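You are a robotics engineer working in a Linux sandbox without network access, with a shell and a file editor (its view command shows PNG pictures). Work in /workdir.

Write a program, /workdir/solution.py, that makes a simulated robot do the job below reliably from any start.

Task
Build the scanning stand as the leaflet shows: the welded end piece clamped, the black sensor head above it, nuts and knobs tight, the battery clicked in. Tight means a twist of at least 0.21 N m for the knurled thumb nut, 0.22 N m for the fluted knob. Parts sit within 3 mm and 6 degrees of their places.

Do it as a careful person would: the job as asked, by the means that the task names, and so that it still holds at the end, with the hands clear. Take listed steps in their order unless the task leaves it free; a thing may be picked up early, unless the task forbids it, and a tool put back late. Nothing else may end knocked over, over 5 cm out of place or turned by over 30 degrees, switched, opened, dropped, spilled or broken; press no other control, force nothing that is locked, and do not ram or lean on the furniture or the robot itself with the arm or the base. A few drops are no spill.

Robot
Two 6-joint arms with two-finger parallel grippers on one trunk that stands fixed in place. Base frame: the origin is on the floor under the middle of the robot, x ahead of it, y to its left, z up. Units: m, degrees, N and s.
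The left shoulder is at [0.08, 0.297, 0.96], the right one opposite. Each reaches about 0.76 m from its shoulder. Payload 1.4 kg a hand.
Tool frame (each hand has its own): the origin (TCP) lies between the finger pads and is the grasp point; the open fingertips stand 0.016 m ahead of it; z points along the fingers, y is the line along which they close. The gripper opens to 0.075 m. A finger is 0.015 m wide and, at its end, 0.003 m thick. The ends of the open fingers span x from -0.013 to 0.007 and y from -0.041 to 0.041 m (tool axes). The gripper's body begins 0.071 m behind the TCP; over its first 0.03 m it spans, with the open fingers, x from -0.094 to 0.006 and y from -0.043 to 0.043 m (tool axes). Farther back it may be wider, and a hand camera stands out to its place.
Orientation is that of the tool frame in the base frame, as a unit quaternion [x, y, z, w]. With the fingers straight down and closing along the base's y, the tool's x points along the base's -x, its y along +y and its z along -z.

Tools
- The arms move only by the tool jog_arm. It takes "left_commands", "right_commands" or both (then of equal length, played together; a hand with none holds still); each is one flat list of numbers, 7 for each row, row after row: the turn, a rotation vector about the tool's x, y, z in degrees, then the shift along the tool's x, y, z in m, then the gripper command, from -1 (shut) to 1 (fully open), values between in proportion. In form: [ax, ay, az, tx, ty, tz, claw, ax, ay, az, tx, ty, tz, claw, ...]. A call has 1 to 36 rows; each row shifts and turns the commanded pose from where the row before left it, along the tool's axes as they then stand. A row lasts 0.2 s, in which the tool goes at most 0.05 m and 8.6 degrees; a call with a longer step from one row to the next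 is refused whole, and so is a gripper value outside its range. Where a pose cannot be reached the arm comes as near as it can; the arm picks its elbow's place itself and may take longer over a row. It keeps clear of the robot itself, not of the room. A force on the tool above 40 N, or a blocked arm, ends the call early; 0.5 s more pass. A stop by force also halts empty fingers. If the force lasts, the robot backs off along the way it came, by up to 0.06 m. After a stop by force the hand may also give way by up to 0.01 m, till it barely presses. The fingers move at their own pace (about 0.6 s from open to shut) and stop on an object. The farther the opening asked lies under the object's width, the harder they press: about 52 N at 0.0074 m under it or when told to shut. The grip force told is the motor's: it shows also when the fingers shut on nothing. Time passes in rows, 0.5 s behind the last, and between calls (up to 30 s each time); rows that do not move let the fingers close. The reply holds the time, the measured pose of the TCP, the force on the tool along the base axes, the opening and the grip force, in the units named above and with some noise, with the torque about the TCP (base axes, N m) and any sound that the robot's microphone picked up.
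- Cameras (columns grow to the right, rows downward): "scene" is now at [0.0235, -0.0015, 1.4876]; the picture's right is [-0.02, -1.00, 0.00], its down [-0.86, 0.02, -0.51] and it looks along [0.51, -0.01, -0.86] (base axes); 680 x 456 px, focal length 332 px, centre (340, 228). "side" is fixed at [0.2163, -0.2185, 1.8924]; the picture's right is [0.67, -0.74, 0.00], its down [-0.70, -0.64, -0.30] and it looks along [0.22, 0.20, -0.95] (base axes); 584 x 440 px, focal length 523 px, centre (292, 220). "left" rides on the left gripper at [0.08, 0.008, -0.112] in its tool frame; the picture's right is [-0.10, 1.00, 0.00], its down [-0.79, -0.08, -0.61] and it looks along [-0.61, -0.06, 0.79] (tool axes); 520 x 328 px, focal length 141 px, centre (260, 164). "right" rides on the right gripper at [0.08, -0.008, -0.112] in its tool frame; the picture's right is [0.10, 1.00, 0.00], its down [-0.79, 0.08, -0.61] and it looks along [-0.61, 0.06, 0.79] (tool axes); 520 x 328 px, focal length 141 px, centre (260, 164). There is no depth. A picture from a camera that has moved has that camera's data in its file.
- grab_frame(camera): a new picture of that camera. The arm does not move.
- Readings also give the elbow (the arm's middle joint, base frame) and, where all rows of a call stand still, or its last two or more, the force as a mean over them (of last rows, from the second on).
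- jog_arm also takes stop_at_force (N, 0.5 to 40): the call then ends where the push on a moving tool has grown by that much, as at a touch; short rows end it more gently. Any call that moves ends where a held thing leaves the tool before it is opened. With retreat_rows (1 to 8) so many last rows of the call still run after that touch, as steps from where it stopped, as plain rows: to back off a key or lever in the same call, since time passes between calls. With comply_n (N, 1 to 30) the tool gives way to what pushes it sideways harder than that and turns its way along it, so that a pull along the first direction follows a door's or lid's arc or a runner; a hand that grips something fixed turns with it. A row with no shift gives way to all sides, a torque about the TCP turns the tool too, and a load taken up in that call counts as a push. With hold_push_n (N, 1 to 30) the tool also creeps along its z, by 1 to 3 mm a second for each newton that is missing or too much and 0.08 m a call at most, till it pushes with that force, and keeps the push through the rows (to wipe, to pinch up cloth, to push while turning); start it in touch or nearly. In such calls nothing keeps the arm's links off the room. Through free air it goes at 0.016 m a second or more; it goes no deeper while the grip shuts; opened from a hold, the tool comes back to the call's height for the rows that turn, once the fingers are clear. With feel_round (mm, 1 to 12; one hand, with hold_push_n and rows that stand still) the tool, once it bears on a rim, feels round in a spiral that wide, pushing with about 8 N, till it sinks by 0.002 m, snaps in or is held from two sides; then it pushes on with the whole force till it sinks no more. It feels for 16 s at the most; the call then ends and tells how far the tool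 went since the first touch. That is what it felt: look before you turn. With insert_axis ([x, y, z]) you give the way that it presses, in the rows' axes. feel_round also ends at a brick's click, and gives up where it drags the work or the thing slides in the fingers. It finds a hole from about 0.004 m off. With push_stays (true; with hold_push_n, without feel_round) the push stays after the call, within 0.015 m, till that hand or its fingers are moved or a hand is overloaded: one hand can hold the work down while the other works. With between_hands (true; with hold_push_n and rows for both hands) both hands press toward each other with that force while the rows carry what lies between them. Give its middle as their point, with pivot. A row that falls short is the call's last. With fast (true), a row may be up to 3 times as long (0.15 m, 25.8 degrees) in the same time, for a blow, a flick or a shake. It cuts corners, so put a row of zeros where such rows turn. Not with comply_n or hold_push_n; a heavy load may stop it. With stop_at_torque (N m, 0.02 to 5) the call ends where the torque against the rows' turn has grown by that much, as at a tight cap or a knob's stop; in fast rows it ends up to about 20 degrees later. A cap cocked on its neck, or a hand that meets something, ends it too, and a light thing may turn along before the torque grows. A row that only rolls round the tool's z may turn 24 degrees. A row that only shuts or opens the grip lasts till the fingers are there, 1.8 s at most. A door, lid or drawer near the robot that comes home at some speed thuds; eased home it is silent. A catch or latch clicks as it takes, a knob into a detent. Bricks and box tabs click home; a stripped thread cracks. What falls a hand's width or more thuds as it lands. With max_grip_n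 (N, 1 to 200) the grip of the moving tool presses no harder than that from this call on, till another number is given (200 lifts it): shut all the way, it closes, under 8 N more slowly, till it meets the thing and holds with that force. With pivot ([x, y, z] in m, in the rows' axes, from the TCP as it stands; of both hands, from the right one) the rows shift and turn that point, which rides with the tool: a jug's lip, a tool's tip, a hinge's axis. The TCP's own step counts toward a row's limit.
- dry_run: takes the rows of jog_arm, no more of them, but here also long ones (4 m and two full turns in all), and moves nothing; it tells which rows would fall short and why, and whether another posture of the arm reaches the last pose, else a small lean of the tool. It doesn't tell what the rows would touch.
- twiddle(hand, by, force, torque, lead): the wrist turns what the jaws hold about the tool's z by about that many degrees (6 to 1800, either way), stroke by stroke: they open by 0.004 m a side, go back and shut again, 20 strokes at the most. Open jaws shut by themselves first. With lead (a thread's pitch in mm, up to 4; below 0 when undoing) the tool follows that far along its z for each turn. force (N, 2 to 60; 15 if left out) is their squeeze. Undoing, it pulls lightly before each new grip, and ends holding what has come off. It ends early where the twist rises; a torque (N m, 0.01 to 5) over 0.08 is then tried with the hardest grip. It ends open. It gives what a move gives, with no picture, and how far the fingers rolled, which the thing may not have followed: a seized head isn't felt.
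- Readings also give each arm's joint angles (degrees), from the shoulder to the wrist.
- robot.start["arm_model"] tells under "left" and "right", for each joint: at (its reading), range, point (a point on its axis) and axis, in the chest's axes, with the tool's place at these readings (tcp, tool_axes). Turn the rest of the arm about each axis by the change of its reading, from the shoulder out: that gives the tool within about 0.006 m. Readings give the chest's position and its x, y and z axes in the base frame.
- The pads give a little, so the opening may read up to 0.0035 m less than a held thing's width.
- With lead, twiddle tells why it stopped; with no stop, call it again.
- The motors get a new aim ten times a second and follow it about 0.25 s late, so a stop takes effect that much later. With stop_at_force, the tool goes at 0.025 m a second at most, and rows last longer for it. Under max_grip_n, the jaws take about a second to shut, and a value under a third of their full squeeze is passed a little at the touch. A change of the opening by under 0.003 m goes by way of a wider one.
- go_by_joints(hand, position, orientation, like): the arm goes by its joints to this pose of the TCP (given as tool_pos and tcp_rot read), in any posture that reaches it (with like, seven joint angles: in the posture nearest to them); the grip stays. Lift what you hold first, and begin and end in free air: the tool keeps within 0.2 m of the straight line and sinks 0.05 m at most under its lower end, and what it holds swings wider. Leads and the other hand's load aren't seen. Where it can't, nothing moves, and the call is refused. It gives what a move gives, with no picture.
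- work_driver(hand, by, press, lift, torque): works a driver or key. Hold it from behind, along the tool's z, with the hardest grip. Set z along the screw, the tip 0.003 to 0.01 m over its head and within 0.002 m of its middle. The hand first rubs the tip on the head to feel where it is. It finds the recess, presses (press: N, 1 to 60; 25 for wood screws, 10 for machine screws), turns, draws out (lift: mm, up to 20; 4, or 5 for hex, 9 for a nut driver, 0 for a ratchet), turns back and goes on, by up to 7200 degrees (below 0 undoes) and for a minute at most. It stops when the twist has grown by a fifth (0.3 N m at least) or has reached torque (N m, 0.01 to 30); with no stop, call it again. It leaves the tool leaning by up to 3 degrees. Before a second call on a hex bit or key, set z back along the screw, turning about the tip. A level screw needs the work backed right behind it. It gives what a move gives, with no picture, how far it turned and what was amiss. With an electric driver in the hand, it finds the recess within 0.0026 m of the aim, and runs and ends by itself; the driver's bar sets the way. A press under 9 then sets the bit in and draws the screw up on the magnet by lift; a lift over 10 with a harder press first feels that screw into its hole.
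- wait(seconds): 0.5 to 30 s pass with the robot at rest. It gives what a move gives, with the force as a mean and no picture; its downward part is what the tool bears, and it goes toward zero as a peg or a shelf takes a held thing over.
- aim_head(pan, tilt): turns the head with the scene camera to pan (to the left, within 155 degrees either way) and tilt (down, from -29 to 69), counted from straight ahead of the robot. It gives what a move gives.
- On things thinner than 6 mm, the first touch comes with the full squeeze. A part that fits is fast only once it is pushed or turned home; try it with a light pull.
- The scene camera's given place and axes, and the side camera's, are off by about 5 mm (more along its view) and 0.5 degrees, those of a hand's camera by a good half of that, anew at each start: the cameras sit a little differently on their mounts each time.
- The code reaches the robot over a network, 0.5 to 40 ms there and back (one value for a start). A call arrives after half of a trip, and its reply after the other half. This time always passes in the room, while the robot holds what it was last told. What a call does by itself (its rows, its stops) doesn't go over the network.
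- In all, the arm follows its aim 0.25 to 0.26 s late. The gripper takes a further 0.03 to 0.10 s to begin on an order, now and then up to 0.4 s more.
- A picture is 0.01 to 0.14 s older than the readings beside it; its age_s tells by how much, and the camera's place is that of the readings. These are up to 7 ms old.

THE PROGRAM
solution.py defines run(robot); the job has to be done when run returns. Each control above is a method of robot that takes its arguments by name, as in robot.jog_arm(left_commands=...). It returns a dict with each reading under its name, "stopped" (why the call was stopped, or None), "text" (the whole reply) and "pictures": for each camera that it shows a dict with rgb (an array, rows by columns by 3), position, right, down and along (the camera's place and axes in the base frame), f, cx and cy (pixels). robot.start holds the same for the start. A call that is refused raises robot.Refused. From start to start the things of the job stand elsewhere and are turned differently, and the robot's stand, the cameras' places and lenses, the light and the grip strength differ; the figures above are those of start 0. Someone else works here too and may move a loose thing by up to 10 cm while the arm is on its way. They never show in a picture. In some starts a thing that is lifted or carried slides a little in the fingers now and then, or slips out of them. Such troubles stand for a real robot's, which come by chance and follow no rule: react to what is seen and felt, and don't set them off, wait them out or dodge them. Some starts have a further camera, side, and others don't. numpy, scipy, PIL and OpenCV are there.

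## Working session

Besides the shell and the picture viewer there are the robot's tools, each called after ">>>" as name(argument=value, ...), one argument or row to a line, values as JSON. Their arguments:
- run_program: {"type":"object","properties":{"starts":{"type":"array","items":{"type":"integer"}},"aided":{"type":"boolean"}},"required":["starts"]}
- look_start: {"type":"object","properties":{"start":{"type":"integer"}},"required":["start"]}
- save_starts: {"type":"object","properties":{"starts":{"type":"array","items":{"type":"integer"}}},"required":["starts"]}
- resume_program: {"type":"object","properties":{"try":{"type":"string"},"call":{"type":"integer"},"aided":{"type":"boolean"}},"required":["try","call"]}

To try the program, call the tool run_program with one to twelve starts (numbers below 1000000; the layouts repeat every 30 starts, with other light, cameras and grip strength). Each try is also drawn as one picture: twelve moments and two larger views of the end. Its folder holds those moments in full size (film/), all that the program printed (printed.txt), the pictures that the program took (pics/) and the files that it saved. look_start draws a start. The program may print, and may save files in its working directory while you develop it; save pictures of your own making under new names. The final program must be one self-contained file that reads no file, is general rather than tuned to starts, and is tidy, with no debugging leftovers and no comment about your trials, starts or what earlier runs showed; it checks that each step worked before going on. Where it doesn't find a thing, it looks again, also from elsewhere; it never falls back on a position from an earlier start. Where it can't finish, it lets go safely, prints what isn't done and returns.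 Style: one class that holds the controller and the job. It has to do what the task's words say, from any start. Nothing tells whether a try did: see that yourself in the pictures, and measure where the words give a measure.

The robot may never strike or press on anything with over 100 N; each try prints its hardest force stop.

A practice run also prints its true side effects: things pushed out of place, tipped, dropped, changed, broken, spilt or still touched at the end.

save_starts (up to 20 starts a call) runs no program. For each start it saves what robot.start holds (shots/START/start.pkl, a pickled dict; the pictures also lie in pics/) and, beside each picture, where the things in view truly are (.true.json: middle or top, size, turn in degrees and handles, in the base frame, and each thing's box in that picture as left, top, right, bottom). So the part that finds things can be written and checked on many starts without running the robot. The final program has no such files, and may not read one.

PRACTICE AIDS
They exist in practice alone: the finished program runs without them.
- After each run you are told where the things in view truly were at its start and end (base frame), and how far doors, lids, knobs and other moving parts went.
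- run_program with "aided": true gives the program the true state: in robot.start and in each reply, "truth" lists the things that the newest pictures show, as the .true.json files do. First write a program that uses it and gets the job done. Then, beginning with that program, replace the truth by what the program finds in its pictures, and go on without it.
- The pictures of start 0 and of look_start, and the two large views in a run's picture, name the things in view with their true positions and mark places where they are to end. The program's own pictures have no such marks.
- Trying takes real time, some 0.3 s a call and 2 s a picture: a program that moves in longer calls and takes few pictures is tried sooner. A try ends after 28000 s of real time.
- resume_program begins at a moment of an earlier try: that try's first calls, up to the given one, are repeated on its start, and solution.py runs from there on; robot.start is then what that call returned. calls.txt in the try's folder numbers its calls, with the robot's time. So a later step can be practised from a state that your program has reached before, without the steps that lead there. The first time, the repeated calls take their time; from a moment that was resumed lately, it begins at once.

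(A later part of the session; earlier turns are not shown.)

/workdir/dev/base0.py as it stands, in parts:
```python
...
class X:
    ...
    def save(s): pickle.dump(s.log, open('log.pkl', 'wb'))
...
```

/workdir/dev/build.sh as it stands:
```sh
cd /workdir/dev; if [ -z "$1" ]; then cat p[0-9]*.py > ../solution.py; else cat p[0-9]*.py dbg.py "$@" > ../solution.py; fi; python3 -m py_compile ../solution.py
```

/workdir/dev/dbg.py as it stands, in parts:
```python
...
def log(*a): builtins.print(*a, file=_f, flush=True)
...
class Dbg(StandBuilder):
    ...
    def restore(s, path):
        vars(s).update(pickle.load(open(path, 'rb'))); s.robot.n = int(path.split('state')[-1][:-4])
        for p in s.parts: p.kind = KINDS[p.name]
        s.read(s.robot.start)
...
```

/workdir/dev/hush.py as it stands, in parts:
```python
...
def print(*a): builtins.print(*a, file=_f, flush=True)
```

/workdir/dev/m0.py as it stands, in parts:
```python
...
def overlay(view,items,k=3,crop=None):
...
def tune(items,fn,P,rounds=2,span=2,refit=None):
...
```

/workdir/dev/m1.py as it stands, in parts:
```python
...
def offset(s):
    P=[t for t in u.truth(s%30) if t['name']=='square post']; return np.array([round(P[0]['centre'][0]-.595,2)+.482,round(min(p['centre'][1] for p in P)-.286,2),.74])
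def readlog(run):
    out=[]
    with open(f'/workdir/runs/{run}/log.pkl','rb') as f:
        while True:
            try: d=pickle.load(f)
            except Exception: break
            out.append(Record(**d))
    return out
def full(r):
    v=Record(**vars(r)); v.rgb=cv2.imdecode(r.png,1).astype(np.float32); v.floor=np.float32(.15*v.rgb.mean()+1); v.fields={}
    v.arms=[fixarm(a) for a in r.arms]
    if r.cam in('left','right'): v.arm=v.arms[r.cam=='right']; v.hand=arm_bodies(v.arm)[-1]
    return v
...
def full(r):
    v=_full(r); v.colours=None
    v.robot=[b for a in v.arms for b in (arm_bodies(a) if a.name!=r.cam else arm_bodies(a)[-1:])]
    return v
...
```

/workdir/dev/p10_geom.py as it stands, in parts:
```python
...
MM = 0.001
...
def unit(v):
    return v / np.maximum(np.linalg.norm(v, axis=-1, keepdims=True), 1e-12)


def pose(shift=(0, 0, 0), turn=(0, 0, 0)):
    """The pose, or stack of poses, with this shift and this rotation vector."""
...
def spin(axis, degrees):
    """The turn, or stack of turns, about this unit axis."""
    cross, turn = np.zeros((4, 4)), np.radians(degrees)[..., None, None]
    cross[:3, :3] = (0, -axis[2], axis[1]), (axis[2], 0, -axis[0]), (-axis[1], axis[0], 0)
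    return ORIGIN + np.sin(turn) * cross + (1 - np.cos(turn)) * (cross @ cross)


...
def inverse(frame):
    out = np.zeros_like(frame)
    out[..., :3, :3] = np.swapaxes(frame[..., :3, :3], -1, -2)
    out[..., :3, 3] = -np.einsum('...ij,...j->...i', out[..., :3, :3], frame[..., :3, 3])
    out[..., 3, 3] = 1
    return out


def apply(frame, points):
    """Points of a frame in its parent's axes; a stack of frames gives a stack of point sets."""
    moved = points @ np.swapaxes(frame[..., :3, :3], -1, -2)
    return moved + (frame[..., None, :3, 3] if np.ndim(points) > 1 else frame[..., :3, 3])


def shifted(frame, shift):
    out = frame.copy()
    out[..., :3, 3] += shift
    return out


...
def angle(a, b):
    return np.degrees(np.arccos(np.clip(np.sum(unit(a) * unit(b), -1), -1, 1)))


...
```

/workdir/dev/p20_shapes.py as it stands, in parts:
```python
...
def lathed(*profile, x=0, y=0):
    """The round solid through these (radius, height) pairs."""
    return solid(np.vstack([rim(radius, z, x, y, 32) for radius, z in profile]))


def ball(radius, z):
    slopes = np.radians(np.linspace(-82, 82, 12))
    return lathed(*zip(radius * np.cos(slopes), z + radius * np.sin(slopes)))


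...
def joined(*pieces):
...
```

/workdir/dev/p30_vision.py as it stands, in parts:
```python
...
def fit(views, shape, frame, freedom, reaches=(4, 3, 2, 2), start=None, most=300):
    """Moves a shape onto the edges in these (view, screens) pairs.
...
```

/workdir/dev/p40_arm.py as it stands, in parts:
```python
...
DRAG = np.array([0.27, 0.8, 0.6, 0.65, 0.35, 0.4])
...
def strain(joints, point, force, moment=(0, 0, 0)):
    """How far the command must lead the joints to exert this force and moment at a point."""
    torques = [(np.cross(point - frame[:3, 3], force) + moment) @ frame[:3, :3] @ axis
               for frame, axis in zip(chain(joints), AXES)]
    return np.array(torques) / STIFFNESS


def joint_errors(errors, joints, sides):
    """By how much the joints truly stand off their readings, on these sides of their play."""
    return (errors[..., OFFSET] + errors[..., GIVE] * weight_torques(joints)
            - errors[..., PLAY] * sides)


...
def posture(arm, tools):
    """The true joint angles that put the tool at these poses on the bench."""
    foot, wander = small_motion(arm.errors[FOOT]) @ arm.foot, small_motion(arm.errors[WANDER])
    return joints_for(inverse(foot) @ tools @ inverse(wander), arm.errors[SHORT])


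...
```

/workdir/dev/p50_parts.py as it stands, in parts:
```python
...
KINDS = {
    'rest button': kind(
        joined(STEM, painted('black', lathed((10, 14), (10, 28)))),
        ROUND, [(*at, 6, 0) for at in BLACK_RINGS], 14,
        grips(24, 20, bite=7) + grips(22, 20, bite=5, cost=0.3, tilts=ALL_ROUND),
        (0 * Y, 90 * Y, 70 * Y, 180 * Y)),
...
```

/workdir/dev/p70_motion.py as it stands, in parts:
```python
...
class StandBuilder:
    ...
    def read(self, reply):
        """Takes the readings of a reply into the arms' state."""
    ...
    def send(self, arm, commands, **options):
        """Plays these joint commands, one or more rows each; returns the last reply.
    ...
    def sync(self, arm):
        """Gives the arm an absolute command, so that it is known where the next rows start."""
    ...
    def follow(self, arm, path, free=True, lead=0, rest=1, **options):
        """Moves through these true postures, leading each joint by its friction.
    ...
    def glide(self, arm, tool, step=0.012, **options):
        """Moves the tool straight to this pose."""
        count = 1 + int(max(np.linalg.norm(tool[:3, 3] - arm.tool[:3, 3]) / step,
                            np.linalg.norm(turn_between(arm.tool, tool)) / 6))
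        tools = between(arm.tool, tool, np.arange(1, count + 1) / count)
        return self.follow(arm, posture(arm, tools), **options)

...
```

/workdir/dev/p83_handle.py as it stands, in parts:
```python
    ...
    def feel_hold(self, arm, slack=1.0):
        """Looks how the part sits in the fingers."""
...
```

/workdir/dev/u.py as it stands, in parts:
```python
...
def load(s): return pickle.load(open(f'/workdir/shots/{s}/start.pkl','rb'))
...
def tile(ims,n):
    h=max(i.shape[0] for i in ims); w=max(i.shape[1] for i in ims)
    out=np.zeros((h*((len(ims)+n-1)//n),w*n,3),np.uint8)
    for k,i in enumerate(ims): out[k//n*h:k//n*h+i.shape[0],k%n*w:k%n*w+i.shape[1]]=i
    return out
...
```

>>> resume_program(
  try="016_start1",
  call=58,
  aided=true,
)

```text
start 1: the program ran to its end; ended at 334 s after 92 calls; force stops 0; side effects: ss rest0 is still touched; picture: runs/018_start1/film.png
truly, at the start (base frame, m): rest button middle [0.265, 0.123, 0.754], turned -148.0 degrees; rest button middle [0.358, 0.453, 0.754], turned 86.0 degrees; rest button middle [0.462, 0.491, 0.754], turned -93.0 degrees; locating pin middle [0.399, 0.476, 0.761], turned 137.0 degrees; locating pin middle [0.324, 0.186, 0.761], turned 11.0 degrees; reference target middle [0.518, 0.325, 0.768], turned -163.0 degrees; reference target middle [0.52, 0.227, 0.768], turned 118.0 degrees; welded end piece middle [0.366, -0.265, 0.761], turned 62.0 degrees; strap clamp middle [0.277, 0.414, 0.746], turned 101.0 degrees; strap clamp middle [0.492, 0.395, 0.754], turned 77.0 degrees; square post middle [0.595, 0.35, 0.83], turned -90.0 degrees; square post middle [0.595, 0.286, 0.83], turned -90.0 degrees; sensor bridge middle [0.326, 0.0, 0.762], turned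 -90.0 degrees; black sensor head middle [0.505, -0.295, 0.78], turned 130.0 degrees; knurled thumb nut middle [0.284, 0.212, 0.748], turned 173.0 degrees; knurled thumb nut middle [0.428, 0.412, 0.748], turned -81.0 degrees
truly, at the end (base frame, m): rest button middle [0.456, 0.055, 0.794], turned 79.0 degrees; rest button middle [0.358, 0.453, 0.754], turned 86.0 degrees; rest button middle [0.462, 0.491, 0.754], turned -93.0 degrees; locating pin middle [0.399, 0.476, 0.761], turned 137.0 degrees; locating pin middle [0.324, 0.186, 0.761], turned 11.0 degrees; reference target middle [0.518, 0.325, 0.768], turned -163.0 degrees; reference target middle [0.52, 0.227, 0.768], turned 118.0 degrees; welded end piece middle [0.366, -0.265, 0.761], turned 62.0 degrees; strap clamp middle [0.277, 0.414, 0.746], turned 101.0 degrees; strap clamp middle [0.492, 0.395, 0.754], turned 77.0 degrees; square post middle [0.595, 0.35, 0.83], turned -90.0 degrees; square post middle [0.595, 0.286, 0.83], turned -90.0 degrees; sensor bridge middle [0.326, 0.0, 0.762], turned -90.0 degrees; black sensor head middle [0.505, -0.295, 0.78], turned 130.0 degrees; knurled thumb nut middle [0.284, 0.212, 0.748], turned 173.0 degrees; knurled thumb nut middle [0.428, 0.412, 0.748], turned -81.0 degrees
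```

```bash
cd /workdir/dev; cat ../runs/018_start1/out.txt | cut -c1-200
```

```text
look#0 l [-0.3  0.0 -0.1  0.1  0.1 -0.0]
feel_hold -> found 0.89/38 amt [-0.3  0.0  0.4 -0.1  0.0 -0.0]
CHECKPOINT 61
touch [20.7  2.8 -2.5]
push [21.6  4.7 -3.5] [-6.1 -0.2  5.7]
f 1
[[ 3.3  3.3  5.1  3.9  2.6  1.6  2.2  4.8  5.0  5.9  5.9  5.0  4.8  5.9  5.8  1.7]
 [ 0.2 -1.7 -1.6 -1.8 -0.1 -2.6 -2.3 -2.3 -2.0 -1.3 -1.3 -1.4 -1.2 -1.0 -1.0 -2.4]
 [ 1.2  0.5  0.9  0.5  0.3 -0.1  0.1  0.0  0.1  0.7  0.7  0.4  0.3  0.3  0.0 -3.6]]
f 2
[[ 8.9  9.5  9.6  5.6  1.1  1.6  3.7  4.0 13.5 13.9 13.7  7.9  3.0  1.2  3.8  8.8]
 [-1.0 -0.8  0.3  0.1 -1.0 -1.6 -1.7 -1.6 -0.4  0.0  1.9  1.3  1.9 -1.8 -2.1 -1.9]
 [ 0.1  0.6  0.8  0.6  0.2  0.2  0.7  0.3  0.1  0.5  1.0  0.6  0.7  0.1  0.7  1.7]]
f 3
[[13.7 14.2 10.0  2.7 -4.6 -4.9  2.7 16.3 25.5 23.9 19.5 10.1 -1.3 -0.7 14.7  5.6]
 [ 0.1  0.0  5.7  4.6  1.1 -1.2 -6.3 -6.5 -5.1  2.1  6.4  7.6  6.7  4.7 -0.6 -1.0]
 [ 0.6  0.9  0.2  0.0  0.1  0.2  0.1  0.5  1.0  0.8  0.3  0.1 -1.0  0.5 10.4  0.6]]
look#1 l
feel_hold -> found 0.95/38 amt [-0.2 -0.2  0.3  0.0  0.1  0.0]
!! n118 None | the left tool went since the first touch: [0.0004, 0.0006, 0.0]
feel 5 4 [-2.3  2.4 -1.8] [-0.2  4.4 -2.2] [-0.5 -0.6  7.3] 17.19999999999999
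   relaxed [-2.3  1.7 -1.1]
look#2 l [ 0.3 -0.9 -0.4 -0.1 -0.1  0.0]
feel_hold -> found 0.97/38 amt [-0.1 -0.1  0.1  0.0  0.1  0.0]
!! n124 None | the left tool went since the first touch: [0.002, -0.0003, -0.0001]
feel 8 8 [-2.6 -0.4 -2.2] [-1.9 -0.1 -3.8] [-1.3 -0.9  9.8] 17.299999999999983
   relaxed [-2.0  1.3 -2.1]
look#3 l [-0.2 -0.0 -0.4  0.1  0.1  0.0]
feel_hold -> found 1.00/36 amt [-0.2 -0.0  0.2  0.0  0.1  0.0]
!! n130 None | the left tool went since the first touch: [0.002, -0.0002, 0.0]
feel 8 12 [-3.6  2.3 -2.7] [-2.5  3.6 -4.1] [-1.6 -1.1  9.7] 17.099999999999994
   relaxed [-3.3  2.0 -2.1]
look#4 l [-0.3  0.0 -0.3  0.0  0.1 -0.1]
feel_hold -> found 0.97/38 amt [-0.1  0.0  0.2 -0.0 -0.0 -0.0]
!! n136 None | the left tool went since the first touch: [0.0001, 0.0004, 0.0]
feel 3 4 [-3.0  2.8 -2.9] [-2.8  1.8 -3.4] [-0.1 -0.3  5.5] 17.099999999999966
   relaxed [-2.3  3.2 -2.3]
look#5 l [ 0.6 -0.5  0.0 -0.0 -0.1 -0.0]
feel_hold -> found 0.97/36 amt [-0.1  0.2  0.2 -0.3 -0.1 -0.0]
!! n142 None | the left tool went since the first touch: [0.0004, 0.0004, -0.0001]
feel 8 4 [ 1.2  0.3 -2.8] [ 2.1  0.6 -3.9] [-0.4 -1.1  9.7] 17.099999999999966
   relaxed [ 2.0  0.8 -2.4]
look#6 l [ 0.2  0.0  0.1  0.0 -0.1  0.1]
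feel_hold -> found 0.94/35 amt [-0.2  0.1  0.3  0.0 -0.1  0.0]
!! n148 None | the left tool went since the first touch: [0.0022, -0.0003, 0.0001]
feel 8 8 [-0.3  2.3 -3.1] [-0.2  3.1 -5.1] [-1.9 -1.4  9.7] 17.19999999999999
   relaxed [-1.0  3.1 -2.7]
```

```bash
cd /workdir/dev
cat > e9.py <<'E'
def bear(s,arm,frame,force,rows=2):
    tool=frame@inverse(arm.hold); aim,lower=posture(arm,np.array([tool,shifted(tool,-2*MM*Z)]))
    arm.ways=np.clip((lower-aim)/DRAG*6,-1,1)
    c=aim-joint_errors(arm.errors,arm.joints,arm.ways)+arm.drag.mean(0)+arm.ways*np.diff(arm.drag,axis=0)[0]/2+strain(aim,apply(inverse(arm.foot),frame[:3,3]),force)
    s.send(arm,np.linspace(arm.command,c,rows+1)[1:])
def run(robot):
    s=Dbg(robot); s.restore('/workdir/runs/018_start1/state61.pkl'); arm=s.arms[0]; part=arm.part
    goal=shifted(s.goal,(-.054,0,.012)); W=spin(Z,37.)[:3,:3]
    at=lambda v: shifted(goal,np.array(v,float)*MM)@inverse(arm.hold)
    off=lambda: (part.pose-goal)[:3,3]*1e3
    for trial in range(18):
        push,rows=[(2,2),(4,2),(2,4)][trial%3]
        s.sync(arm); s.glide(arm,at((0,0,10))); s.feel_hold(arm,.3); b=s.chance.normal(0,.5,2)
        s.follow(arm,[posture(arm,at((*b,z))) for z in (7,4,2,1)],free=False); t=s.robot.t; F0=.6; P=[W@off()]
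        for k in range(40):
            aim=b+s.chance.normal(0,.3+.02*k,2); miss=np.r_[aim-off()[:2],0]; d=unit(miss)
            bear(s,arm,shifted(goal,off()*MM),(F0+.17*np.linalg.norm(miss))*d-push*Z,rows); P.append(W@off())
            over=(off()[:2]-aim)@d[:2]; F0=np.clip(F0+np.clip(.12*(1.5-over),-.4,.4),0,2.5)
            if off()[2]<-6: break
        log('TRIAL',push,rows,b,'calls',k+1,f't {s.robot.t-t:.0f} F0 {F0:.2f}',off()); log(np.array(P).T)
        bear(s,arm,shifted(goal,off()*MM),0*Z); s.glide(arm,shifted(arm.tool,(10-off()[2])*MM*Z),step=.004,free=False)
E
sh build.sh e9.py
```

```text
(no output)
```

>>> resume_program(
  try="018_start1",
  call=61,
  aided=true,
)

```text
start 1: the program ran to its end; ended at 817 s after 639 calls; force stops 0; side effects: ss rest0 is still touched; picture: runs/019_start1/film.png
truly, at the start (base frame, m): rest button middle [0.265, 0.123, 0.754], turned -148.0 degrees; rest button middle [0.358, 0.453, 0.754], turned 86.0 degrees; rest button middle [0.462, 0.491, 0.754], turned -93.0 degrees; locating pin middle [0.399, 0.476, 0.761], turned 137.0 degrees; locating pin middle [0.324, 0.186, 0.761], turned 11.0 degrees; reference target middle [0.518, 0.325, 0.768], turned -163.0 degrees; reference target middle [0.52, 0.227, 0.768], turned 118.0 degrees; welded end piece middle [0.366, -0.265, 0.761], turned 62.0 degrees; strap clamp middle [0.277, 0.414, 0.746], turned 101.0 degrees; strap clamp middle [0.492, 0.395, 0.754], turned 77.0 degrees; square post middle [0.595, 0.35, 0.83], turned -90.0 degrees; square post middle [0.595, 0.286, 0.83], turned -90.0 degrees; sensor bridge middle [0.326, 0.0, 0.762], turned -90.0 degrees; black sensor head middle [0.505, -0.295, 0.78], turned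 130.0 degrees; knurled thumb nut middle [0.284, 0.212, 0.748], turned 173.0 degrees; knurled thumb nut middle [0.428, 0.412, 0.748], turned -81.0 degrees
truly, at the end (base frame, m): rest button middle [0.453, 0.051, 0.788], turned 75.0 degrees; rest button middle [0.358, 0.453, 0.754], turned 86.0 degrees; rest button middle [0.462, 0.491, 0.754], turned -93.0 degrees; locating pin middle [0.399, 0.476, 0.761], turned 137.0 degrees; locating pin middle [0.324, 0.186, 0.761], turned 11.0 degrees; reference target middle [0.518, 0.325, 0.768], turned -163.0 degrees; reference target middle [0.52, 0.227, 0.768], turned 118.0 degrees; welded end piece middle [0.366, -0.265, 0.761], turned 62.0 degrees; strap clamp middle [0.277, 0.414, 0.746], turned 101.0 degrees; strap clamp middle [0.492, 0.395, 0.754], turned 77.0 degrees; square post middle [0.595, 0.35, 0.83], turned -90.0 degrees; square post middle [0.595, 0.286, 0.83], turned -90.0 degrees; sensor bridge middle [0.326, 0.0, 0.762], turned -90.0 degrees; black sensor head middle [0.505, -0.295, 0.78], turned 130.0 degrees; knurled thumb nut middle [0.284, 0.212, 0.748], turned 173.0 degrees; knurled thumb nut middle [0.428, 0.412, 0.748], turned -81.0 degrees
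```

```bash
cd /workdir/dev; grep "TRIAL\|!!" ../runs/019_start1/out.txt | cut -c1-200; grep -v "look#\|feel_h" ../runs/019_start1/out.txt | head -24
```

```text
TRIAL 2 2 [-0.3 -0.1] calls 15 t 14 F0 2.13 [  0.2  -3.7 -10.5]
TRIAL 4 2 [-0.1 -0.3] calls 38 t 36 F0 2.37 [  0.3  -3.4 -12.7]
TRIAL 2 4 [ 0.4 -0.1] calls 12 t 16 F0 2.50 [ -0.9  -0.6 -13.5]
TRIAL 2 2 [-0.1  0.8] calls 40 t 38 F0 2.32 [-0.3  1.8 -1.9]
TRIAL 4 2 [0.2 0.2] calls 32 t 30 F0 2.50 [  1.5  -2.1 -15.3]
TRIAL 2 4 [ 0.2 -0.3] calls 15 t 20 F0 2.00 [-1.0 -0.9 -8.2]
TRIAL 2 2 [0.3 0.5] calls 24 t 23 F0 1.30 [-0.1 -2.9 -9.7]
TRIAL 4 2 [0.8 0.1] calls 39 t 36 F0 2.00 [ -1.8  -2.2 -11.6]
TRIAL 2 4 [-0.1  0.5] calls 25 t 34 F0 1.77 [ -0.2   0.9 -12.1]
TRIAL 2 2 [0.3 0.4] calls 40 t 39 F0 1.50 [ 2.2 -1.2 -2.4]
TRIAL 4 2 [-0.2  0.3] calls 40 t 38 F0 2.32 [-2.1 -2.1 -2.2]
TRIAL 2 4 [-0.5 -0.1] calls 40 t 53 F0 1.79 [-5.8  2.2 -2.2]
TRIAL 2 2 [-0.8  0.1] calls 28 t 26 F0 2.29 [ 0.5 -4.0 -6.4]
TRIAL 4 2 [0.1 0.2] calls 33 t 31 F0 1.77 [ -0.8  -1.9 -15.4]
TRIAL 2 4 [-0.2 -0.3] calls 6 t 8 F0 1.90 [ -0.9  -1.1 -15.0]
TRIAL 2 2 [-0.0  0.1] calls 40 t 38 F0 2.50 [-3.8 -1.1 -2.6]
TRIAL 4 2 [-0.9  1.1] calls 40 t 37 F0 2.50 [-1.4  3.3 -3.1]
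TRIAL 2 4 [ 0.2 -0.0] calls 24 t 32 F0 2.30 [  1.5  -3.9 -11.1]
TRIAL 2 2 [-0.3 -0.1] calls 15 t 14 F0 2.13 [  0.2  -3.7 -10.5]
[[ -2.5  -2.3  -1.7  -1.8  -1.6   0.9  -3.4  -1.5  -1.3   2.2  -2.5  -0.1  -4.3  -2.8  -1.4   2.4]
 [ -0.0   2.0  -1.2   1.8  -0.7  -0.5  -0.2   1.2  -0.8   1.7  -1.8  -0.2   0.6   0.7   1.2  -2.8]
 [ -1.6  -1.9  -1.8  -2.0  -1.9  -1.5  -1.5  -2.0  -2.1  -1.5  -1.9  -1.7  -1.4  -1.8  -1.7 -10.5]]
TRIAL 4 2 [-0.1 -0.3] calls 38 t 36 F0 2.37 [  0.3  -3.4 -12.7]
[[ -0.2  -1.2  -0.7  -0.6  -1.2  -0.1  -1.0  -0.1  -0.8   0.1  -4.1  -0.5  -1.3  -1.0  -0.8  -1.1  -0.8   0.8  -2.4   0.7  -7.8   1.1  -0.5   0.7  -0.6  -0.3  -1.0   0.8  -2.2   1.2   0.3   0.9
   -1.2   1.4  -1.8   0.9  -5.7  -2.9   2.3]
 [ -1.1  -0.7  -0.9  -1.1  -0.4  -2.9  -0.1   0.6  -1.6  -0.1  -0.2  -1.8   3.1   1.7   1.4   1.2   0.6   0.2  -0.2   1.5  -0.7   3.7  -0.9   1.0  -1.8   1.4  -2.1   1.3  -0.3  -1.1   1.2  -0.9
    1.4  -0.8   1.0  -0.6  -1.9   0.9  -2.5]
 [ -0.2  -1.9  -2.4  -2.2  -2.5  -2.0  -2.1  -2.2  -2.4  -2.5  -2.3  -2.3  -2.3  -2.3  -2.0  -2.3  -1.9  -2.3  -2.5  -1.9  -2.1  -1.8  -2.2  -2.1  -2.2  -1.9  -2.2  -1.9  -2.0  -2.1  -2.1  -2.3
   -2.4  -2.0  -2.1  -2.1  -1.8  -1.9 -12.7]]
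TRIAL 2 4 [ 0.4 -0.1] calls 12 t 16 F0 2.50 [ -0.9  -0.6 -13.5]
[[ -0.8  -0.8  -0.7  -0.4  -0.1  -0.3  -0.1  -0.7   0.1  -0.4   0.4   3.7  -0.4]
 [  0.7  -0.4   0.6  -0.5   0.3   1.5   0.4  -0.3   1.1  -0.6   0.6  -2.4  -1.1]
 [ -1.5  -1.8  -1.8  -2.0  -1.9  -1.7  -2.1  -1.9  -1.9  -2.4  -2.0  -2.3 -13.5]]
TRIAL 2 2 [-0.1  0.8] calls 40 t 38 F0 2.32 [-0.3  1.8 -1.9]
[[ -2.6  -2.1  -2.0  -1.9  -1.4  -0.8   1.2  -1.9   1.2  -3.6  -2.0  -2.0  -1.6   0.4  -0.0   0.3  -4.8  -1.0  -2.5  -1.5  -2.0  -1.2   0.6 -12.6   6.3  -7.4  -4.3  -4.6  -0.7 -10.7   6.9  -7.4
   -3.9  -0.5  -0.3  -0.1  -0.7   0.1  -4.2  -2.1  -1.4]
 [  0.7   0.5   1.3   0.5   1.6  -0.1   7.0  -1.4   4.1  -1.1   0.1   0.6  -0.6   3.0  -2.7   1.1  -0.8  -1.3   4.1   3.3   1.8   1.3   0.5   0.7   2.2   0.7   0.3   1.3   0.8  -3.9   4.6   0.4
    1.3  -1.4   4.4  -2.5   0.4  -0.6   2.9   1.4   1.2]
 [ -1.6  -2.0  -1.6  -1.7  -1.8  -1.9  -1.4  -1.9  -1.7  -2.2  -1.4  -1.8  -2.0  -1.7  -1.8  -1.6  -1.8  -1.2  -1.6  -1.5  -1.9  -2.0  -1.9  -1.7  -1.3  -1.3  -1.5  -1.9  -1.5  -1.4  -2.0  -1.5
   -1.3  -1.7  -1.9  -1.8  -1.9  -2.2  -1.5  -2.0  -1.9]]
TRIAL 4 2 [0.2 0.2] calls 32 t 30 F0 2.50 [  1.5  -2.1 -15.3]
[[  0.9   1.0   0.8   0.5   0.3   0.8  -0.6   1.7  -0.4   1.4  -4.5  -1.2   3.1  -8.2   3.5  -2.7  -0.1  -0.6   2.4  -0.2   0.2   0.1   2.3  -3.1   2.8  -4.0  -1.4  -1.3  -0.8   0.5   4.5  -0.7
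```

```bash
cd /workdir/dev; python3 - <<'E'
s=open('e9.py').read(); s=s[:s.index('    for trial')]
s+='''    for trial in range(24):
        th=[5,10,15][trial%3]; way=(trial//3)%4*90; push=4; d=W.T@spin(Z,way*1.)[:3,0]
        lean=goal.copy(); lean[:3,:3]=pose(turn=np.cross(Z,d)*th)[:3,:3]@goal[:3,:3]
        lat=lambda v: shifted(lean,np.array(v,float)*MM)@inverse(arm.hold)
        b=np.r_[s.chance.normal(0,.7,2),0]
        s.sync(arm); s.glide(arm,lat(b-3*d+10*Z)); s.feel_hold(arm,.3)
        s.follow(arm,[posture(arm,lat(b-3*d+z*Z)) for z in (7,4,2,0)],free=False); t=s.robot.t; f=.5; D=np.array([d,np.cross(Z,d),Z]); P=[D@off()]
        for k in range(8):
            bear(s,arm,shifted(lean,(b*(1,1,0)+off()*Z)*MM),f*d-push*Z,2); P.append(D@off()); f+=.5
            if off()[2]<-6 or off()@d>6: break
        for k2 in range(3*(off()@d<6)):
            bear(s,arm,shifted(goal,off()*MM),d*(1-k2/2)-push*Z,4); P.append(D@off())
        log('TRIAL',th,way,D@b,'calls',k+1,f't {s.robot.t-t:.0f}',off(),arm.joints); log(np.array(P).T)
        bear(s,arm,part.pose,0*Z); s.glide(arm,shifted(arm.tool,(10-off()[2])*MM*Z),step=.004,free=False)
'''
open('e9.py','w').write(s)
E
sh build.sh e9.py
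```

```text
(no output)
```

>>> resume_program(
  try="018_start1",
  call=61,
  aided=true,
)

```text
start 1: the program crashed; ended at 203 s after 29 calls; force stops 0; side effects: ss rest0 is still touched; picture: runs/020_start1/film.png
truly, at the start (base frame, m): rest button middle [0.265, 0.123, 0.754], turned -148.0 degrees; rest button middle [0.358, 0.453, 0.754], turned 86.0 degrees; rest button middle [0.462, 0.491, 0.754], turned -93.0 degrees; locating pin middle [0.399, 0.476, 0.761], turned 137.0 degrees; locating pin middle [0.324, 0.186, 0.761], turned 11.0 degrees; reference target middle [0.518, 0.325, 0.768], turned -163.0 degrees; reference target middle [0.52, 0.227, 0.768], turned 118.0 degrees; welded end piece middle [0.366, -0.265, 0.761], turned 62.0 degrees; strap clamp middle [0.277, 0.414, 0.746], turned 101.0 degrees; strap clamp middle [0.492, 0.395, 0.754], turned 77.0 degrees; square post middle [0.595, 0.35, 0.83], turned -90.0 degrees; square post middle [0.595, 0.286, 0.83], turned -90.0 degrees; sensor bridge middle [0.326, 0.0, 0.762], turned -90.0 degrees; black sensor head middle [0.505, -0.295, 0.78], turned 130.0 degrees; knurled thumb nut middle [0.284, 0.212, 0.748], turned 173.0 degrees; knurled thumb nut middle [0.428, 0.412, 0.748], turned -81.0 degrees
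truly, at the end (base frame, m): rest button middle [0.448, 0.056, 0.779], turned 79.0 degrees; rest button middle [0.358, 0.453, 0.754], turned 86.0 degrees; rest button middle [0.462, 0.491, 0.754], turned -93.0 degrees; locating pin middle [0.399, 0.476, 0.761], turned 137.0 degrees; locating pin middle [0.324, 0.186, 0.761], turned 11.0 degrees; reference target middle [0.518, 0.325, 0.768], turned -163.0 degrees; reference target middle [0.52, 0.227, 0.768], turned 118.0 degrees; welded end piece middle [0.366, -0.265, 0.761], turned 62.0 degrees; strap clamp middle [0.277, 0.414, 0.746], turned 101.0 degrees; strap clamp middle [0.492, 0.395, 0.754], turned 77.0 degrees; square post middle [0.595, 0.35, 0.83], turned -90.0 degrees; square post middle [0.595, 0.286, 0.83], turned -90.0 degrees; sensor bridge middle [0.326, 0.0, 0.762], turned -90.0 degrees; black sensor head middle [0.505, -0.295, 0.78], turned 130.0 degrees; knurled thumb nut middle [0.284, 0.212, 0.748], turned 173.0 degrees; knurled thumb nut middle [0.428, 0.412, 0.748], turned -81.0 degrees
Traceback (most recent call last):
  File "solution.py", line 1600, in run
    s.sync(arm); s.glide(arm,lat(b-3*d+10*Z)); s.feel_hold(arm,.3)
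                 ~~~~~~~^^^^^^^^^^^^^^^^^^^^^
  File "solution.py", line 1030, in glide
    return self.follow(arm, posture(arm, tools), **options)
           ~~~~~~~~~~~^^^^^^^^^^^^^^^^^^^^^^^^^^^^^^^^^^^^^
  File "solution.py", line 1017, in follow
    raise RuntimeError(f'the {arm.name} arm fell short of its way')
RuntimeError: the left arm fell short of its way
```

```bash
cd /workdir/dev; grep "TRIAL\|!!" ../runs/020_start1/out.txt | cut -c1-200; grep -v "look#\|feel_h" ../runs/020_start1/out.txt | head -24; tail -3 ../runs/020_start1/printed.txt
```

```text
TRIAL 5 0 [-0.3 -0.4  0.0] calls 1 t 8 [ -0.3  -2.4 -15.9] [-35.9  65.8 -40.9 -23.1   0.1 -39.3]
!! n73 None | left hand out of reach, approached as far as the arm can: row 18 (row 18: joint 4 at its end (1 is at the shoulder); short by 0.007 m and 3.0 degrees)
TRIAL 10 0 [-0.6 -0.2  0.0] calls 8 t 15 [  2.0  -0.5 -15.6] [-35.7  65.2 -39.9 -24.1   0.1 -39.3]
!! n90 None | left hand out of reach, approached as far as the arm can: row 19 (row 19: joint 4 at its end (1 is at the shoulder); short by 0.018 m and 6.0 degrees)
TRIAL 5 0 [-0.3 -0.4  0.0] calls 1 t 8 [ -0.3  -2.4 -15.9] [-35.9  65.8 -40.9 -23.1   0.1 -39.3]
[[ -9.5  -8.5   2.1   1.5   1.2]
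 [ -1.4  -3.1  -0.8  -2.7  -2.1]
 [ -6.6 -11.6 -15.4 -16.0 -15.9]]
!! n73 None | left hand out of reach, approached as far as the arm can: row 18 (row 18: joint 4 at its end (1 is at the shoulder); short by 0.007 m and 3.0 degrees)
TRIAL 10 0 [-0.6 -0.2  0.0] calls 8 t 15 [  2.0  -0.5 -15.6] [-35.7  65.2 -39.9 -24.1   0.1 -39.3]
[[-17.5 -17.0 -19.4 -17.7 -17.9 -16.4 -17.9 -14.2  -4.9   2.4   2.2   1.9]
 [  0.5  -0.3  -1.4   0.7   0.6   0.6   0.8   0.2  -0.3   0.4  -0.6   0.8]
 [ -1.7  -3.1  -3.0  -3.2  -3.3  -3.0  -3.3  -2.7 -12.2 -15.4 -16.0 -15.6]]
!! n90 None | left hand out of reach, approached as far as the arm can: row 19 (row 19: joint 4 at its end (1 is at the shoulder); short by 0.018 m and 6.0 degrees)
  File "solution.py", line 1017, in follow
    raise RuntimeError(f'the {arm.name} arm fell short of its way')
RuntimeError: the left arm fell short of its way
```

```bash
cd /workdir/dev; sed -i 's/way=(trial\/\/3)%4\*90/way=(180,90,270,180,135,225,100,260)[trial\/\/3]/' e9.py; sh build.sh e9.py
```

```text
(no output)
```

>>> resume_program(
  try="018_start1",
  call=61,
  aided=true,
)

```text
start 1: the program ran to its end; ended at 502 s after 317 calls; force stops 0; side effects: ss rest0 is still touched; picture: runs/021_start1/film.png
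truly, at the start (base frame, m): rest button middle [0.265, 0.123, 0.754], turned -148.0 degrees; rest button middle [0.358, 0.453, 0.754], turned 86.0 degrees; rest button middle [0.462, 0.491, 0.754], turned -93.0 degrees; locating pin middle [0.399, 0.476, 0.761], turned 137.0 degrees; locating pin middle [0.324, 0.186, 0.761], turned 11.0 degrees; reference target middle [0.518, 0.325, 0.768], turned -163.0 degrees; reference target middle [0.52, 0.227, 0.768], turned 118.0 degrees; welded end piece middle [0.366, -0.265, 0.761], turned 62.0 degrees; strap clamp middle [0.277, 0.414, 0.746], turned 101.0 degrees; strap clamp middle [0.492, 0.395, 0.754], turned 77.0 degrees; square post middle [0.595, 0.35, 0.83], turned -90.0 degrees; square post middle [0.595, 0.286, 0.83], turned -90.0 degrees; sensor bridge middle [0.326, 0.0, 0.762], turned -90.0 degrees; black sensor head middle [0.505, -0.295, 0.78], turned 130.0 degrees; knurled thumb nut middle [0.284, 0.212, 0.748], turned 173.0 degrees; knurled thumb nut middle [0.428, 0.412, 0.748], turned -81.0 degrees
truly, at the end (base frame, m): rest button middle [0.453, 0.051, 0.786], turned 78.0 degrees; rest button middle [0.358, 0.453, 0.754], turned 86.0 degrees; rest button middle [0.462, 0.491, 0.754], turned -93.0 degrees; locating pin middle [0.399, 0.476, 0.761], turned 137.0 degrees; locating pin middle [0.324, 0.186, 0.761], turned 11.0 degrees; reference target middle [0.518, 0.325, 0.768], turned -163.0 degrees; reference target middle [0.52, 0.227, 0.768], turned 118.0 degrees; welded end piece middle [0.366, -0.265, 0.761], turned 62.0 degrees; strap clamp middle [0.277, 0.414, 0.746], turned 101.0 degrees; strap clamp middle [0.492, 0.395, 0.754], turned 77.0 degrees; square post middle [0.595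, 0.35, 0.83], turned -90.0 degrees; square post middle [0.595, 0.286, 0.83], turned -90.0 degrees; sensor bridge middle [0.326, 0.0, 0.762], turned -90.0 degrees; black sensor head middle [0.505, -0.295, 0.78], turned 130.0 degrees; knurled thumb nut middle [0.284, 0.212, 0.748], turned 173.0 degrees; knurled thumb nut middle [0.428, 0.412, 0.748], turned -81.0 degrees
```

```bash
cd /workdir/dev; grep "TRIAL\|!!" ../runs/021_start1/out.txt | cut -c1-75; grep -v "look#\|feel_h" ../runs/021_start1/out.txt | head -36|cut -c1-100; tail -3 ../runs/021_start1/printed.txt
```

```text
TRIAL 5 180 [0.3 0.4 0.0] calls 8 t 11 [-0.8 -1.1 -2.3] [-35.7  63.9 -40.4 
TRIAL 10 180 [0.6 0.2 0.0] calls 1 t 5 [ -0.1  -1.8 -16.0] [-35.7  64.9 -39
TRIAL 15 180 [1.0 0.1 0.0] calls 8 t 12 [-2.7  1.6 -2.3] [-35.6  62.3 -37.2
TRIAL 5 90 [-0.2 -0.1  0.0] calls 1 t 5 [ -0.1  -2.4 -16.1] [-35.6  64.8 -3
TRIAL 10 90 [0.0 0.2 0.0] calls 8 t 11 [ 6.6 11.0 -2.1] [-34.3  63.6 -39.6 
TRIAL 15 90 [-1.4 -1.3  0.0] calls 1 t 5 [  0.5  -3.3 -15.8] [-35.7  65.7 -
TRIAL 5 270 [0.5 0.7 0.0] calls 7 t 10 [ -0.6  -2.6 -16.3] [-36.2  65.2 -39
TRIAL 10 270 [-0.7 -0.2  0.0] calls 8 t 11 [ -0.4  -2.7 -16.0] [-36.2  65.7
TRIAL 15 270 [ 0.0 -0.5  0.0] calls 8 t 12 [ -0.1  -2.4 -15.7] [-36.0  65.3
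TRIAL 5 180 [0.9 0.3 0.0] calls 1 t 5 [ -0.7  -1.6 -16.3] [-35.8  65.0 -39.
TRIAL 10 180 [-1.1  1.0  0.0] calls 1 t 5 [ -0.4  -2.2 -16.5] [-35.9  65.0 
TRIAL 15 180 [0.4 0.7 0.0] calls 1 t 5 [  0.2  -2.0 -16.3] [-35.8  65.5 -40
TRIAL 5 135 [1.1 0.2 0.0] calls 1 t 5 [  0.3  -2.0 -16.1] [-35.8  65.3 -40.
TRIAL 10 135 [0.7 0.7 0.0] calls 1 t 5 [  0.9  -1.6 -16.3] [-35.7  65.2 -39
TRIAL 15 135 [-0.2 -0.8  0.0] calls 1 t 5 [  0.5  -1.4 -16.7] [-35.8  65.6 
TRIAL 5 225 [-0.9  0.3  0.0] calls 8 t 12 [-6.2  0.7 -2.4] [-36.3  62.3 -37
TRIAL 10 225 [0.2 0.4 0.0] calls 8 t 11 [ -0.4  -2.4 -16.7] [-36.2  65.2 -3
TRIAL 15 225 [ 0.8 -1.0  0.0] calls 8 t 11 [-3.1  1.2 -2.6] [-36.1  62.9 -3
TRIAL 5 100 [ 0.0 -0.5  0.0] calls 1 t 5 [  0.4  -1.7 -16.8] [-35.7  65.6 -
TRIAL 10 100 [ 0.4 -0.9  0.0] calls 1 t 5 [  0.4  -2.0 -16.3] [-35.8  65.3 
TRIAL 15 100 [-0.3  1.3  0.0] calls 8 t 8 [ 1.3  7.3 -1.5] [-29.4  61.6 -36
TRIAL 5 260 [0.8 0.0 0.0] calls 8 t 12 [-1.3 -1.2 -2.7] [-36.2  63.7 -39.8 
TRIAL 10 260 [ 1.1 -1.7  0.0] calls 8 t 7 [-7.2 -5.0 -2.2] [-40.3  62.1 -35
TRIAL 15 260 [-0.3  0.9  0.0] calls 1 t 5 [ -0.9  -3.6 -16.7] [-36.3  66.8 
TRIAL 5 180 [0.3 0.4 0.0] calls 8 t 11 [-0.8 -1.1 -2.3] [-35.7  63.9 -40.4 -22.0   0.1 -39.7]
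[[-0.9 -0.4 -0.2  0.6  1.7  1.9  2.0  2.3  2.5  1.4  0.2 -0.0]
 [ 1.0 -1.3 -1.0 -0.3  0.6  1.2  0.4  0.8  1.1  1.4  0.4  1.3]
 [-1.5 -1.9 -2.0 -2.1 -2.0 -2.1 -1.8 -1.9 -2.0 -2.3 -2.3 -2.3]]
TRIAL 10 180 [0.6 0.2 0.0] calls 1 t 5 [ -0.1  -1.8 -16.0] [-35.7  64.9 -39.2 -24.4  -0.3 -39.8]
[[ -1.1  -2.0   0.6  -0.8  -1.0]
 [ -0.2   0.8   3.1   1.4   1.5]
 [ -1.0  -9.2 -16.0 -15.8 -16.0]]
TRIAL 15 180 [1.0 0.1 0.0] calls 8 t 12 [-2.7  1.6 -2.3] [-35.6  62.3 -37.2 -23.9   0.2 -39.9]
[[ 1.8  2.1  2.3  3.2  3.2  4.4  5.0  4.9  5.3  4.0  3.5  3.1]
 [-1.0 -1.2 -0.5  0.6 -0.2  0.1 -1.2 -1.6 -1.8 -0.8 -1.5  0.3]
 [-0.3 -1.1 -1.2 -1.5 -1.4 -1.6 -1.8 -1.7 -1.7 -2.3 -2.4 -2.3]]
TRIAL 5 90 [-0.2 -0.1  0.0] calls 1 t 5 [ -0.1  -2.4 -16.1] [-35.6  64.8 -39.0 -24.6  -0.7 -39.8]
[[ -3.3  -2.3   0.6  -0.8  -2.0]
 [ -1.3  -1.6  -1.4  -1.4  -1.3]
 [ -2.7 -13.1 -15.8 -16.1 -16.1]]
TRIAL 10 90 [0.0 0.2 0.0] calls 8 t 11 [ 6.6 11.0 -2.1] [-34.3  63.6 -39.6 -22.4   0.7 -40.9]
[[-1.5 -1.3 -0.9 -0.4 -0.0  0.4  0.9  1.4  3.3 13.4 13.1 12.7]
 [ 0.9  1.3  1.1  0.9  1.0  0.9  0.9  1.0  1.1  1.1  1.1  1.4]
 [-0.5 -1.5 -1.5 -1.4 -1.5 -1.4 -1.4 -1.6 -1.4 -1.8 -2.1 -2.1]]
TRIAL 15 90 [-1.4 -1.3  0.0] calls 1 t 5 [  0.5  -3.3 -15.8] [-35.7  65.7 -40.8 -23.3  -0.1 -39.7]
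[[ -4.2  -2.5  -1.4   0.6  -2.4]
 [ -1.4  -2.5  -2.3  -1.9  -2.4]
 [ -1.5  -6.4 -15.4 -16.1 -15.8]]
TRIAL 5 270 [0.5 0.7 0.0] calls 7 t 10 [ -0.6  -2.6 -16.3] [-36.2  65.2 -39.5 -24.2   1.2 -39.3]
[[ -2.1  -1.4  -1.1  -0.9  -0.4   0.1   0.8   2.8   3.3   1.8   2.4]
 [ -0.3  -0.5  -0.5  -0.4  -0.4  -0.2  -0.0   1.1   0.9   1.1   1.1]
 [ -1.1  -2.3  -2.7  -2.5  -2.8  -2.7  -2.6 -10.7 -16.0 -16.3 -16.3]]
TRIAL 10 270 [-0.7 -0.2  0.0] calls 8 t 11 [ -0.4  -2.7 -16.0] [-36.2  65.7 -40.6 -23.3   1.1 -39.3]
[[ -3.0  -2.1  -1.8  -1.6  -1.2  -0.8  -0.1   2.9   2.2   2.3   2.5   2.4]
 [ -1.6  -1.8  -1.8  -1.6  -1.3  -1.3  -1.5   1.3   1.7   1.2   1.4   1.3]
 [ -0.8  -2.3  -2.3  -2.2  -2.3  -2.5  -2.4  -3.0  -7.8 -15.6 -16.0 -16.0]]
TRIAL 15 270 [ 0.0 -0.5  0.0] calls 8 t 12 [ -0.1  -2.4 -15.7] [-36.0  65.3 -39.9 -23.9   0.8 -39.3]
[[ -2.3  -0.8  -1.2  -1.1  -0.8  -0.3   0.2   2.1   2.2   3.8   0.4   2.0]
 [ -2.6  -2.3  -2.3  -2.1  -2.0  -1.7  -1.5  -1.1   1.3   1.3   1.1   1.4]
 [ -1.2  -2.3  -2.3  -2.2  -2.3  -2.3  -2.4  -2.7  -5.6 -15.2 -15.9 -15.7]]
```

```bash
cd /workdir/dev; rm -f ../v/*; cat > an29.py <<'E'
exec(open('m1.py').read())
items=[]
for run,st in (('014_start1',1),('014_start8',8),('014_start9',9)):
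    L=readlog(run)
    print(run,[(t['name'],(np.array(t['centre'])-offset(st))*1e3,t['foot_top_z'],t['tilt']) for t in L[-1].truth if abs(t['centre'][0]-offset(st)[0])<.08 and abs(t['centre'][1]-offset(st)[1])<.15])
    for k,l in enumerate(L):
        if l.cam=='scene': continue
        for n,F,seat in l.parts:
            if n in('rest button','locating pin') and not any(np.allclose(F,h[1]) for h in l.held):
                e=l.pose[:3,3]-F[:3,3]-.02*Z; d=np.linalg.norm(e)
                tr=[t for t in l.truth if t['name']==n and np.linalg.norm(np.array(t['centre'])-offset(st)-apply(F,KINDS[n].shape.middle))<.006]
                if tr and angle(-e,l.pose[:3,2])<50: items.append((n,d/np.sin(np.radians(angle(e,Z))),run,k,F,l))
ims=[]
for name in ('rest button','locating pin'):
  for n,d,run,k,F,l in sorted([i for i in items if i[0]==name],key=lambda i:i[1])[:8]:
    v=full(l); im=overlay(v,[(KINDS[n].shape,F,v.robot)],7,(F[:3,3]+.018*Z,150)); cv2.putText(im,f'{run[-1]}#{k}',(3,12),0,.45,(255,0,0)); ims.append(im)
u.save('a',u.tile(ims,4))
E
python3 an29.py
```

```text
014_start1 [('rest button', array([ 15.00, -38.00,  32.00]), [0.758, 0.786], 90), ('rest button', array([ 14.00,  40.00,  32.00]), [0.759, 0.785], 90), ('rest button', array([-27.00,   0.00,  22.00]), [0.748, 0.776], 0), ('locating pin', array([-49.00, -21.00,  42.00]), [0.761, 0.804], 4)]
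014_start8 [('rest button', array([-27.00,   0.00,  22.00]), [0.748, 0.776], 0), ('rest button', array([ 27.00, -50.00,  22.00]), [0.748, 0.776], 0), ('rest button', array([ 35.00,  44.00,  36.00]), [0.762, 0.79], 0), ('locating pin', array([-27.00, -50.00,  28.00]), [0.748, 0.789], 0)]
014_start9 [('rest button', array([-63.00, -90.00,  36.00]), [0.759, 0.793], 18)]
```

View /workdir/v/a.png

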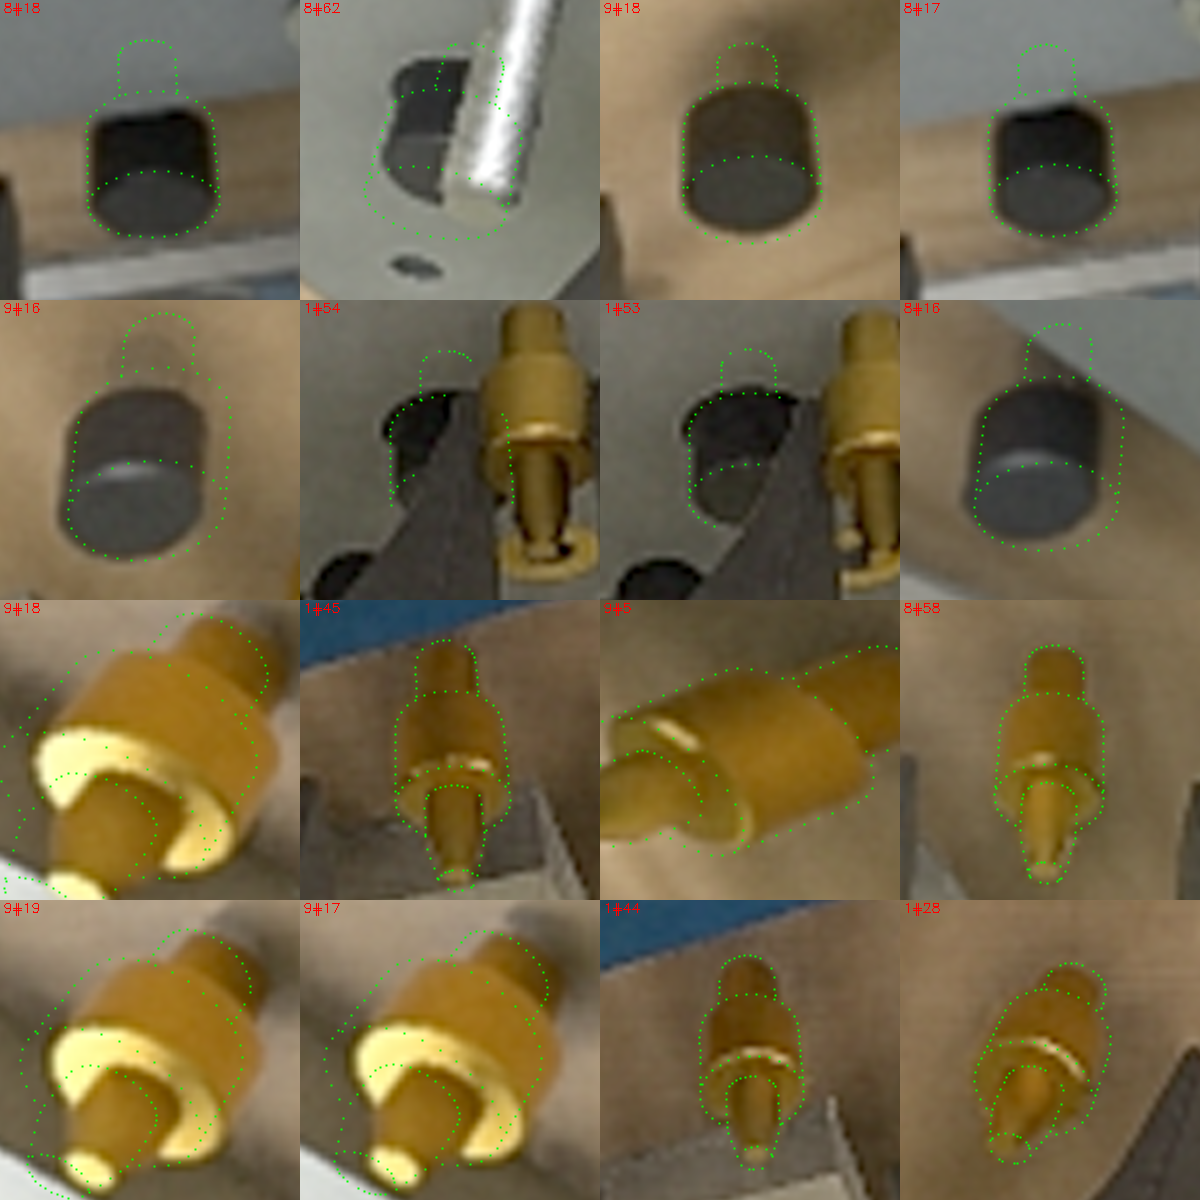

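```bash
cd /workdir/dev; cat > an30.py <<'E'
exec(open('m1.py').read())
def gather(name,runs,dmax=.2):
    items=[]
    for run in runs:
        st=int(run.split('start')[1]); L=readlog(run)
        for k,l in enumerate(L):
            if l.cam not in('left','right'): continue
            for t in l.truth:
                if t['name']!=name or t['tilt']>1: continue
                c=np.array(t['centre'])-offset(st); e=l.pose[:3,3]-c
                if np.linalg.norm(e)<dmax and angle(-e,l.pose[:3,2])<55 and t['foot_top_z'][0]<.7405 and min(np.linalg.norm(a['tool'][:3,3]-c) for a in l.arms)>.025:
                    v=full(l); F=pose(c*(1,1,0),(t['yaw']+180*(name=='strap clamp'))*Z); b=fit([(v,v.robot)],KINDS[name].shape,F,np.diag([3*MM,3*MM,.5*MM,.1,.1,.1]),(5,4,3,2,2))
                    if b.found>.6 and b.count>40: items.append((v,b.pose,v.robot))
    print(name,len(items)); return items
R=['014_start1','014_start8','014_start9','013_start15','013_start21','013_start24','010_start10','010_start12']
FR=np.diag([1*MM,1*MM,.01*MM,.01,.01,.01])
if __name__=='__main__':
  it=gather('locating pin',R)[:30]
  tune(it,lambda rs,h0,h1,c,rp,h2,rt,cs,R:joined(lathed((rs-cs,0),(rs,cs),(rs,h0)),lathed((R-c,h0),(R,h0+c),(R,h1-c),(R-c,h1)),lathed((rp,h1),(rp,h2),(rt,41))),dict(rs=4.7,h0=13,h1=27,c=.6,rp=4,h2=34.5,rt=2.5,cs=.6,R=8),3,1.5,FR)
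  it=gather('rest button',R)[:30]
  tune(it,lambda h0,c,c0,R,h1:joined(lathed((R-c0,h0),(R,h0+c0),(R,h1-c),(R-c,h1))),dict(h0=13,c=.6,c0=.6,R=10,h1=28),3,1.5,FR)
  it=gather('reference target',R)[:30]
  tune(it,lambda rs,h0,h1,R,c:joined(lathed((rs,0),(rs,h0)),lathed((R-c,h0),(R,h0+c),(R,h1-c),(R-c,h1)),ball(12,44)),dict(rs=4.7,h0=13,h1=26,R=7.5,c=.6),3,1.5,FR)
E
time python3 an30.py; ls ../start0/pics; python3 -c "
import json;d=json.load(open('/workdir/shots/0/pics/000_scene.true.json'));print({k:(v if k!='things' else len(v)) for k,v in d.items()})"
```

```text
locating pin 27
{'rs': 4.79, 'h0': 13.47, 'h1': 27.09, 'c': 0.51, 'rp': 3.91, 'h2': 33.0, 'rt': 1.38, 'cs': 0.22, 'R': 7.91}
rest button 38
{'h0': 13.57, 'c': 0.22, 'c0': 0.32, 'R': 9.81, 'h1': 26.6}
reference target 7
{'rs': 4.7, 'h0': 13.85, 'h1': 26.0, 'R': 7.97, 'c': 0.97}
000_left.json
000_left.png
000_right.json
000_right.png
000_scene.json
000_scene.png
000_side.json
000_side.png
{'time_s': 0.0, 'things': 16}
real	0m37.613s
user	0m37.334s
sys	0m0.392s
```

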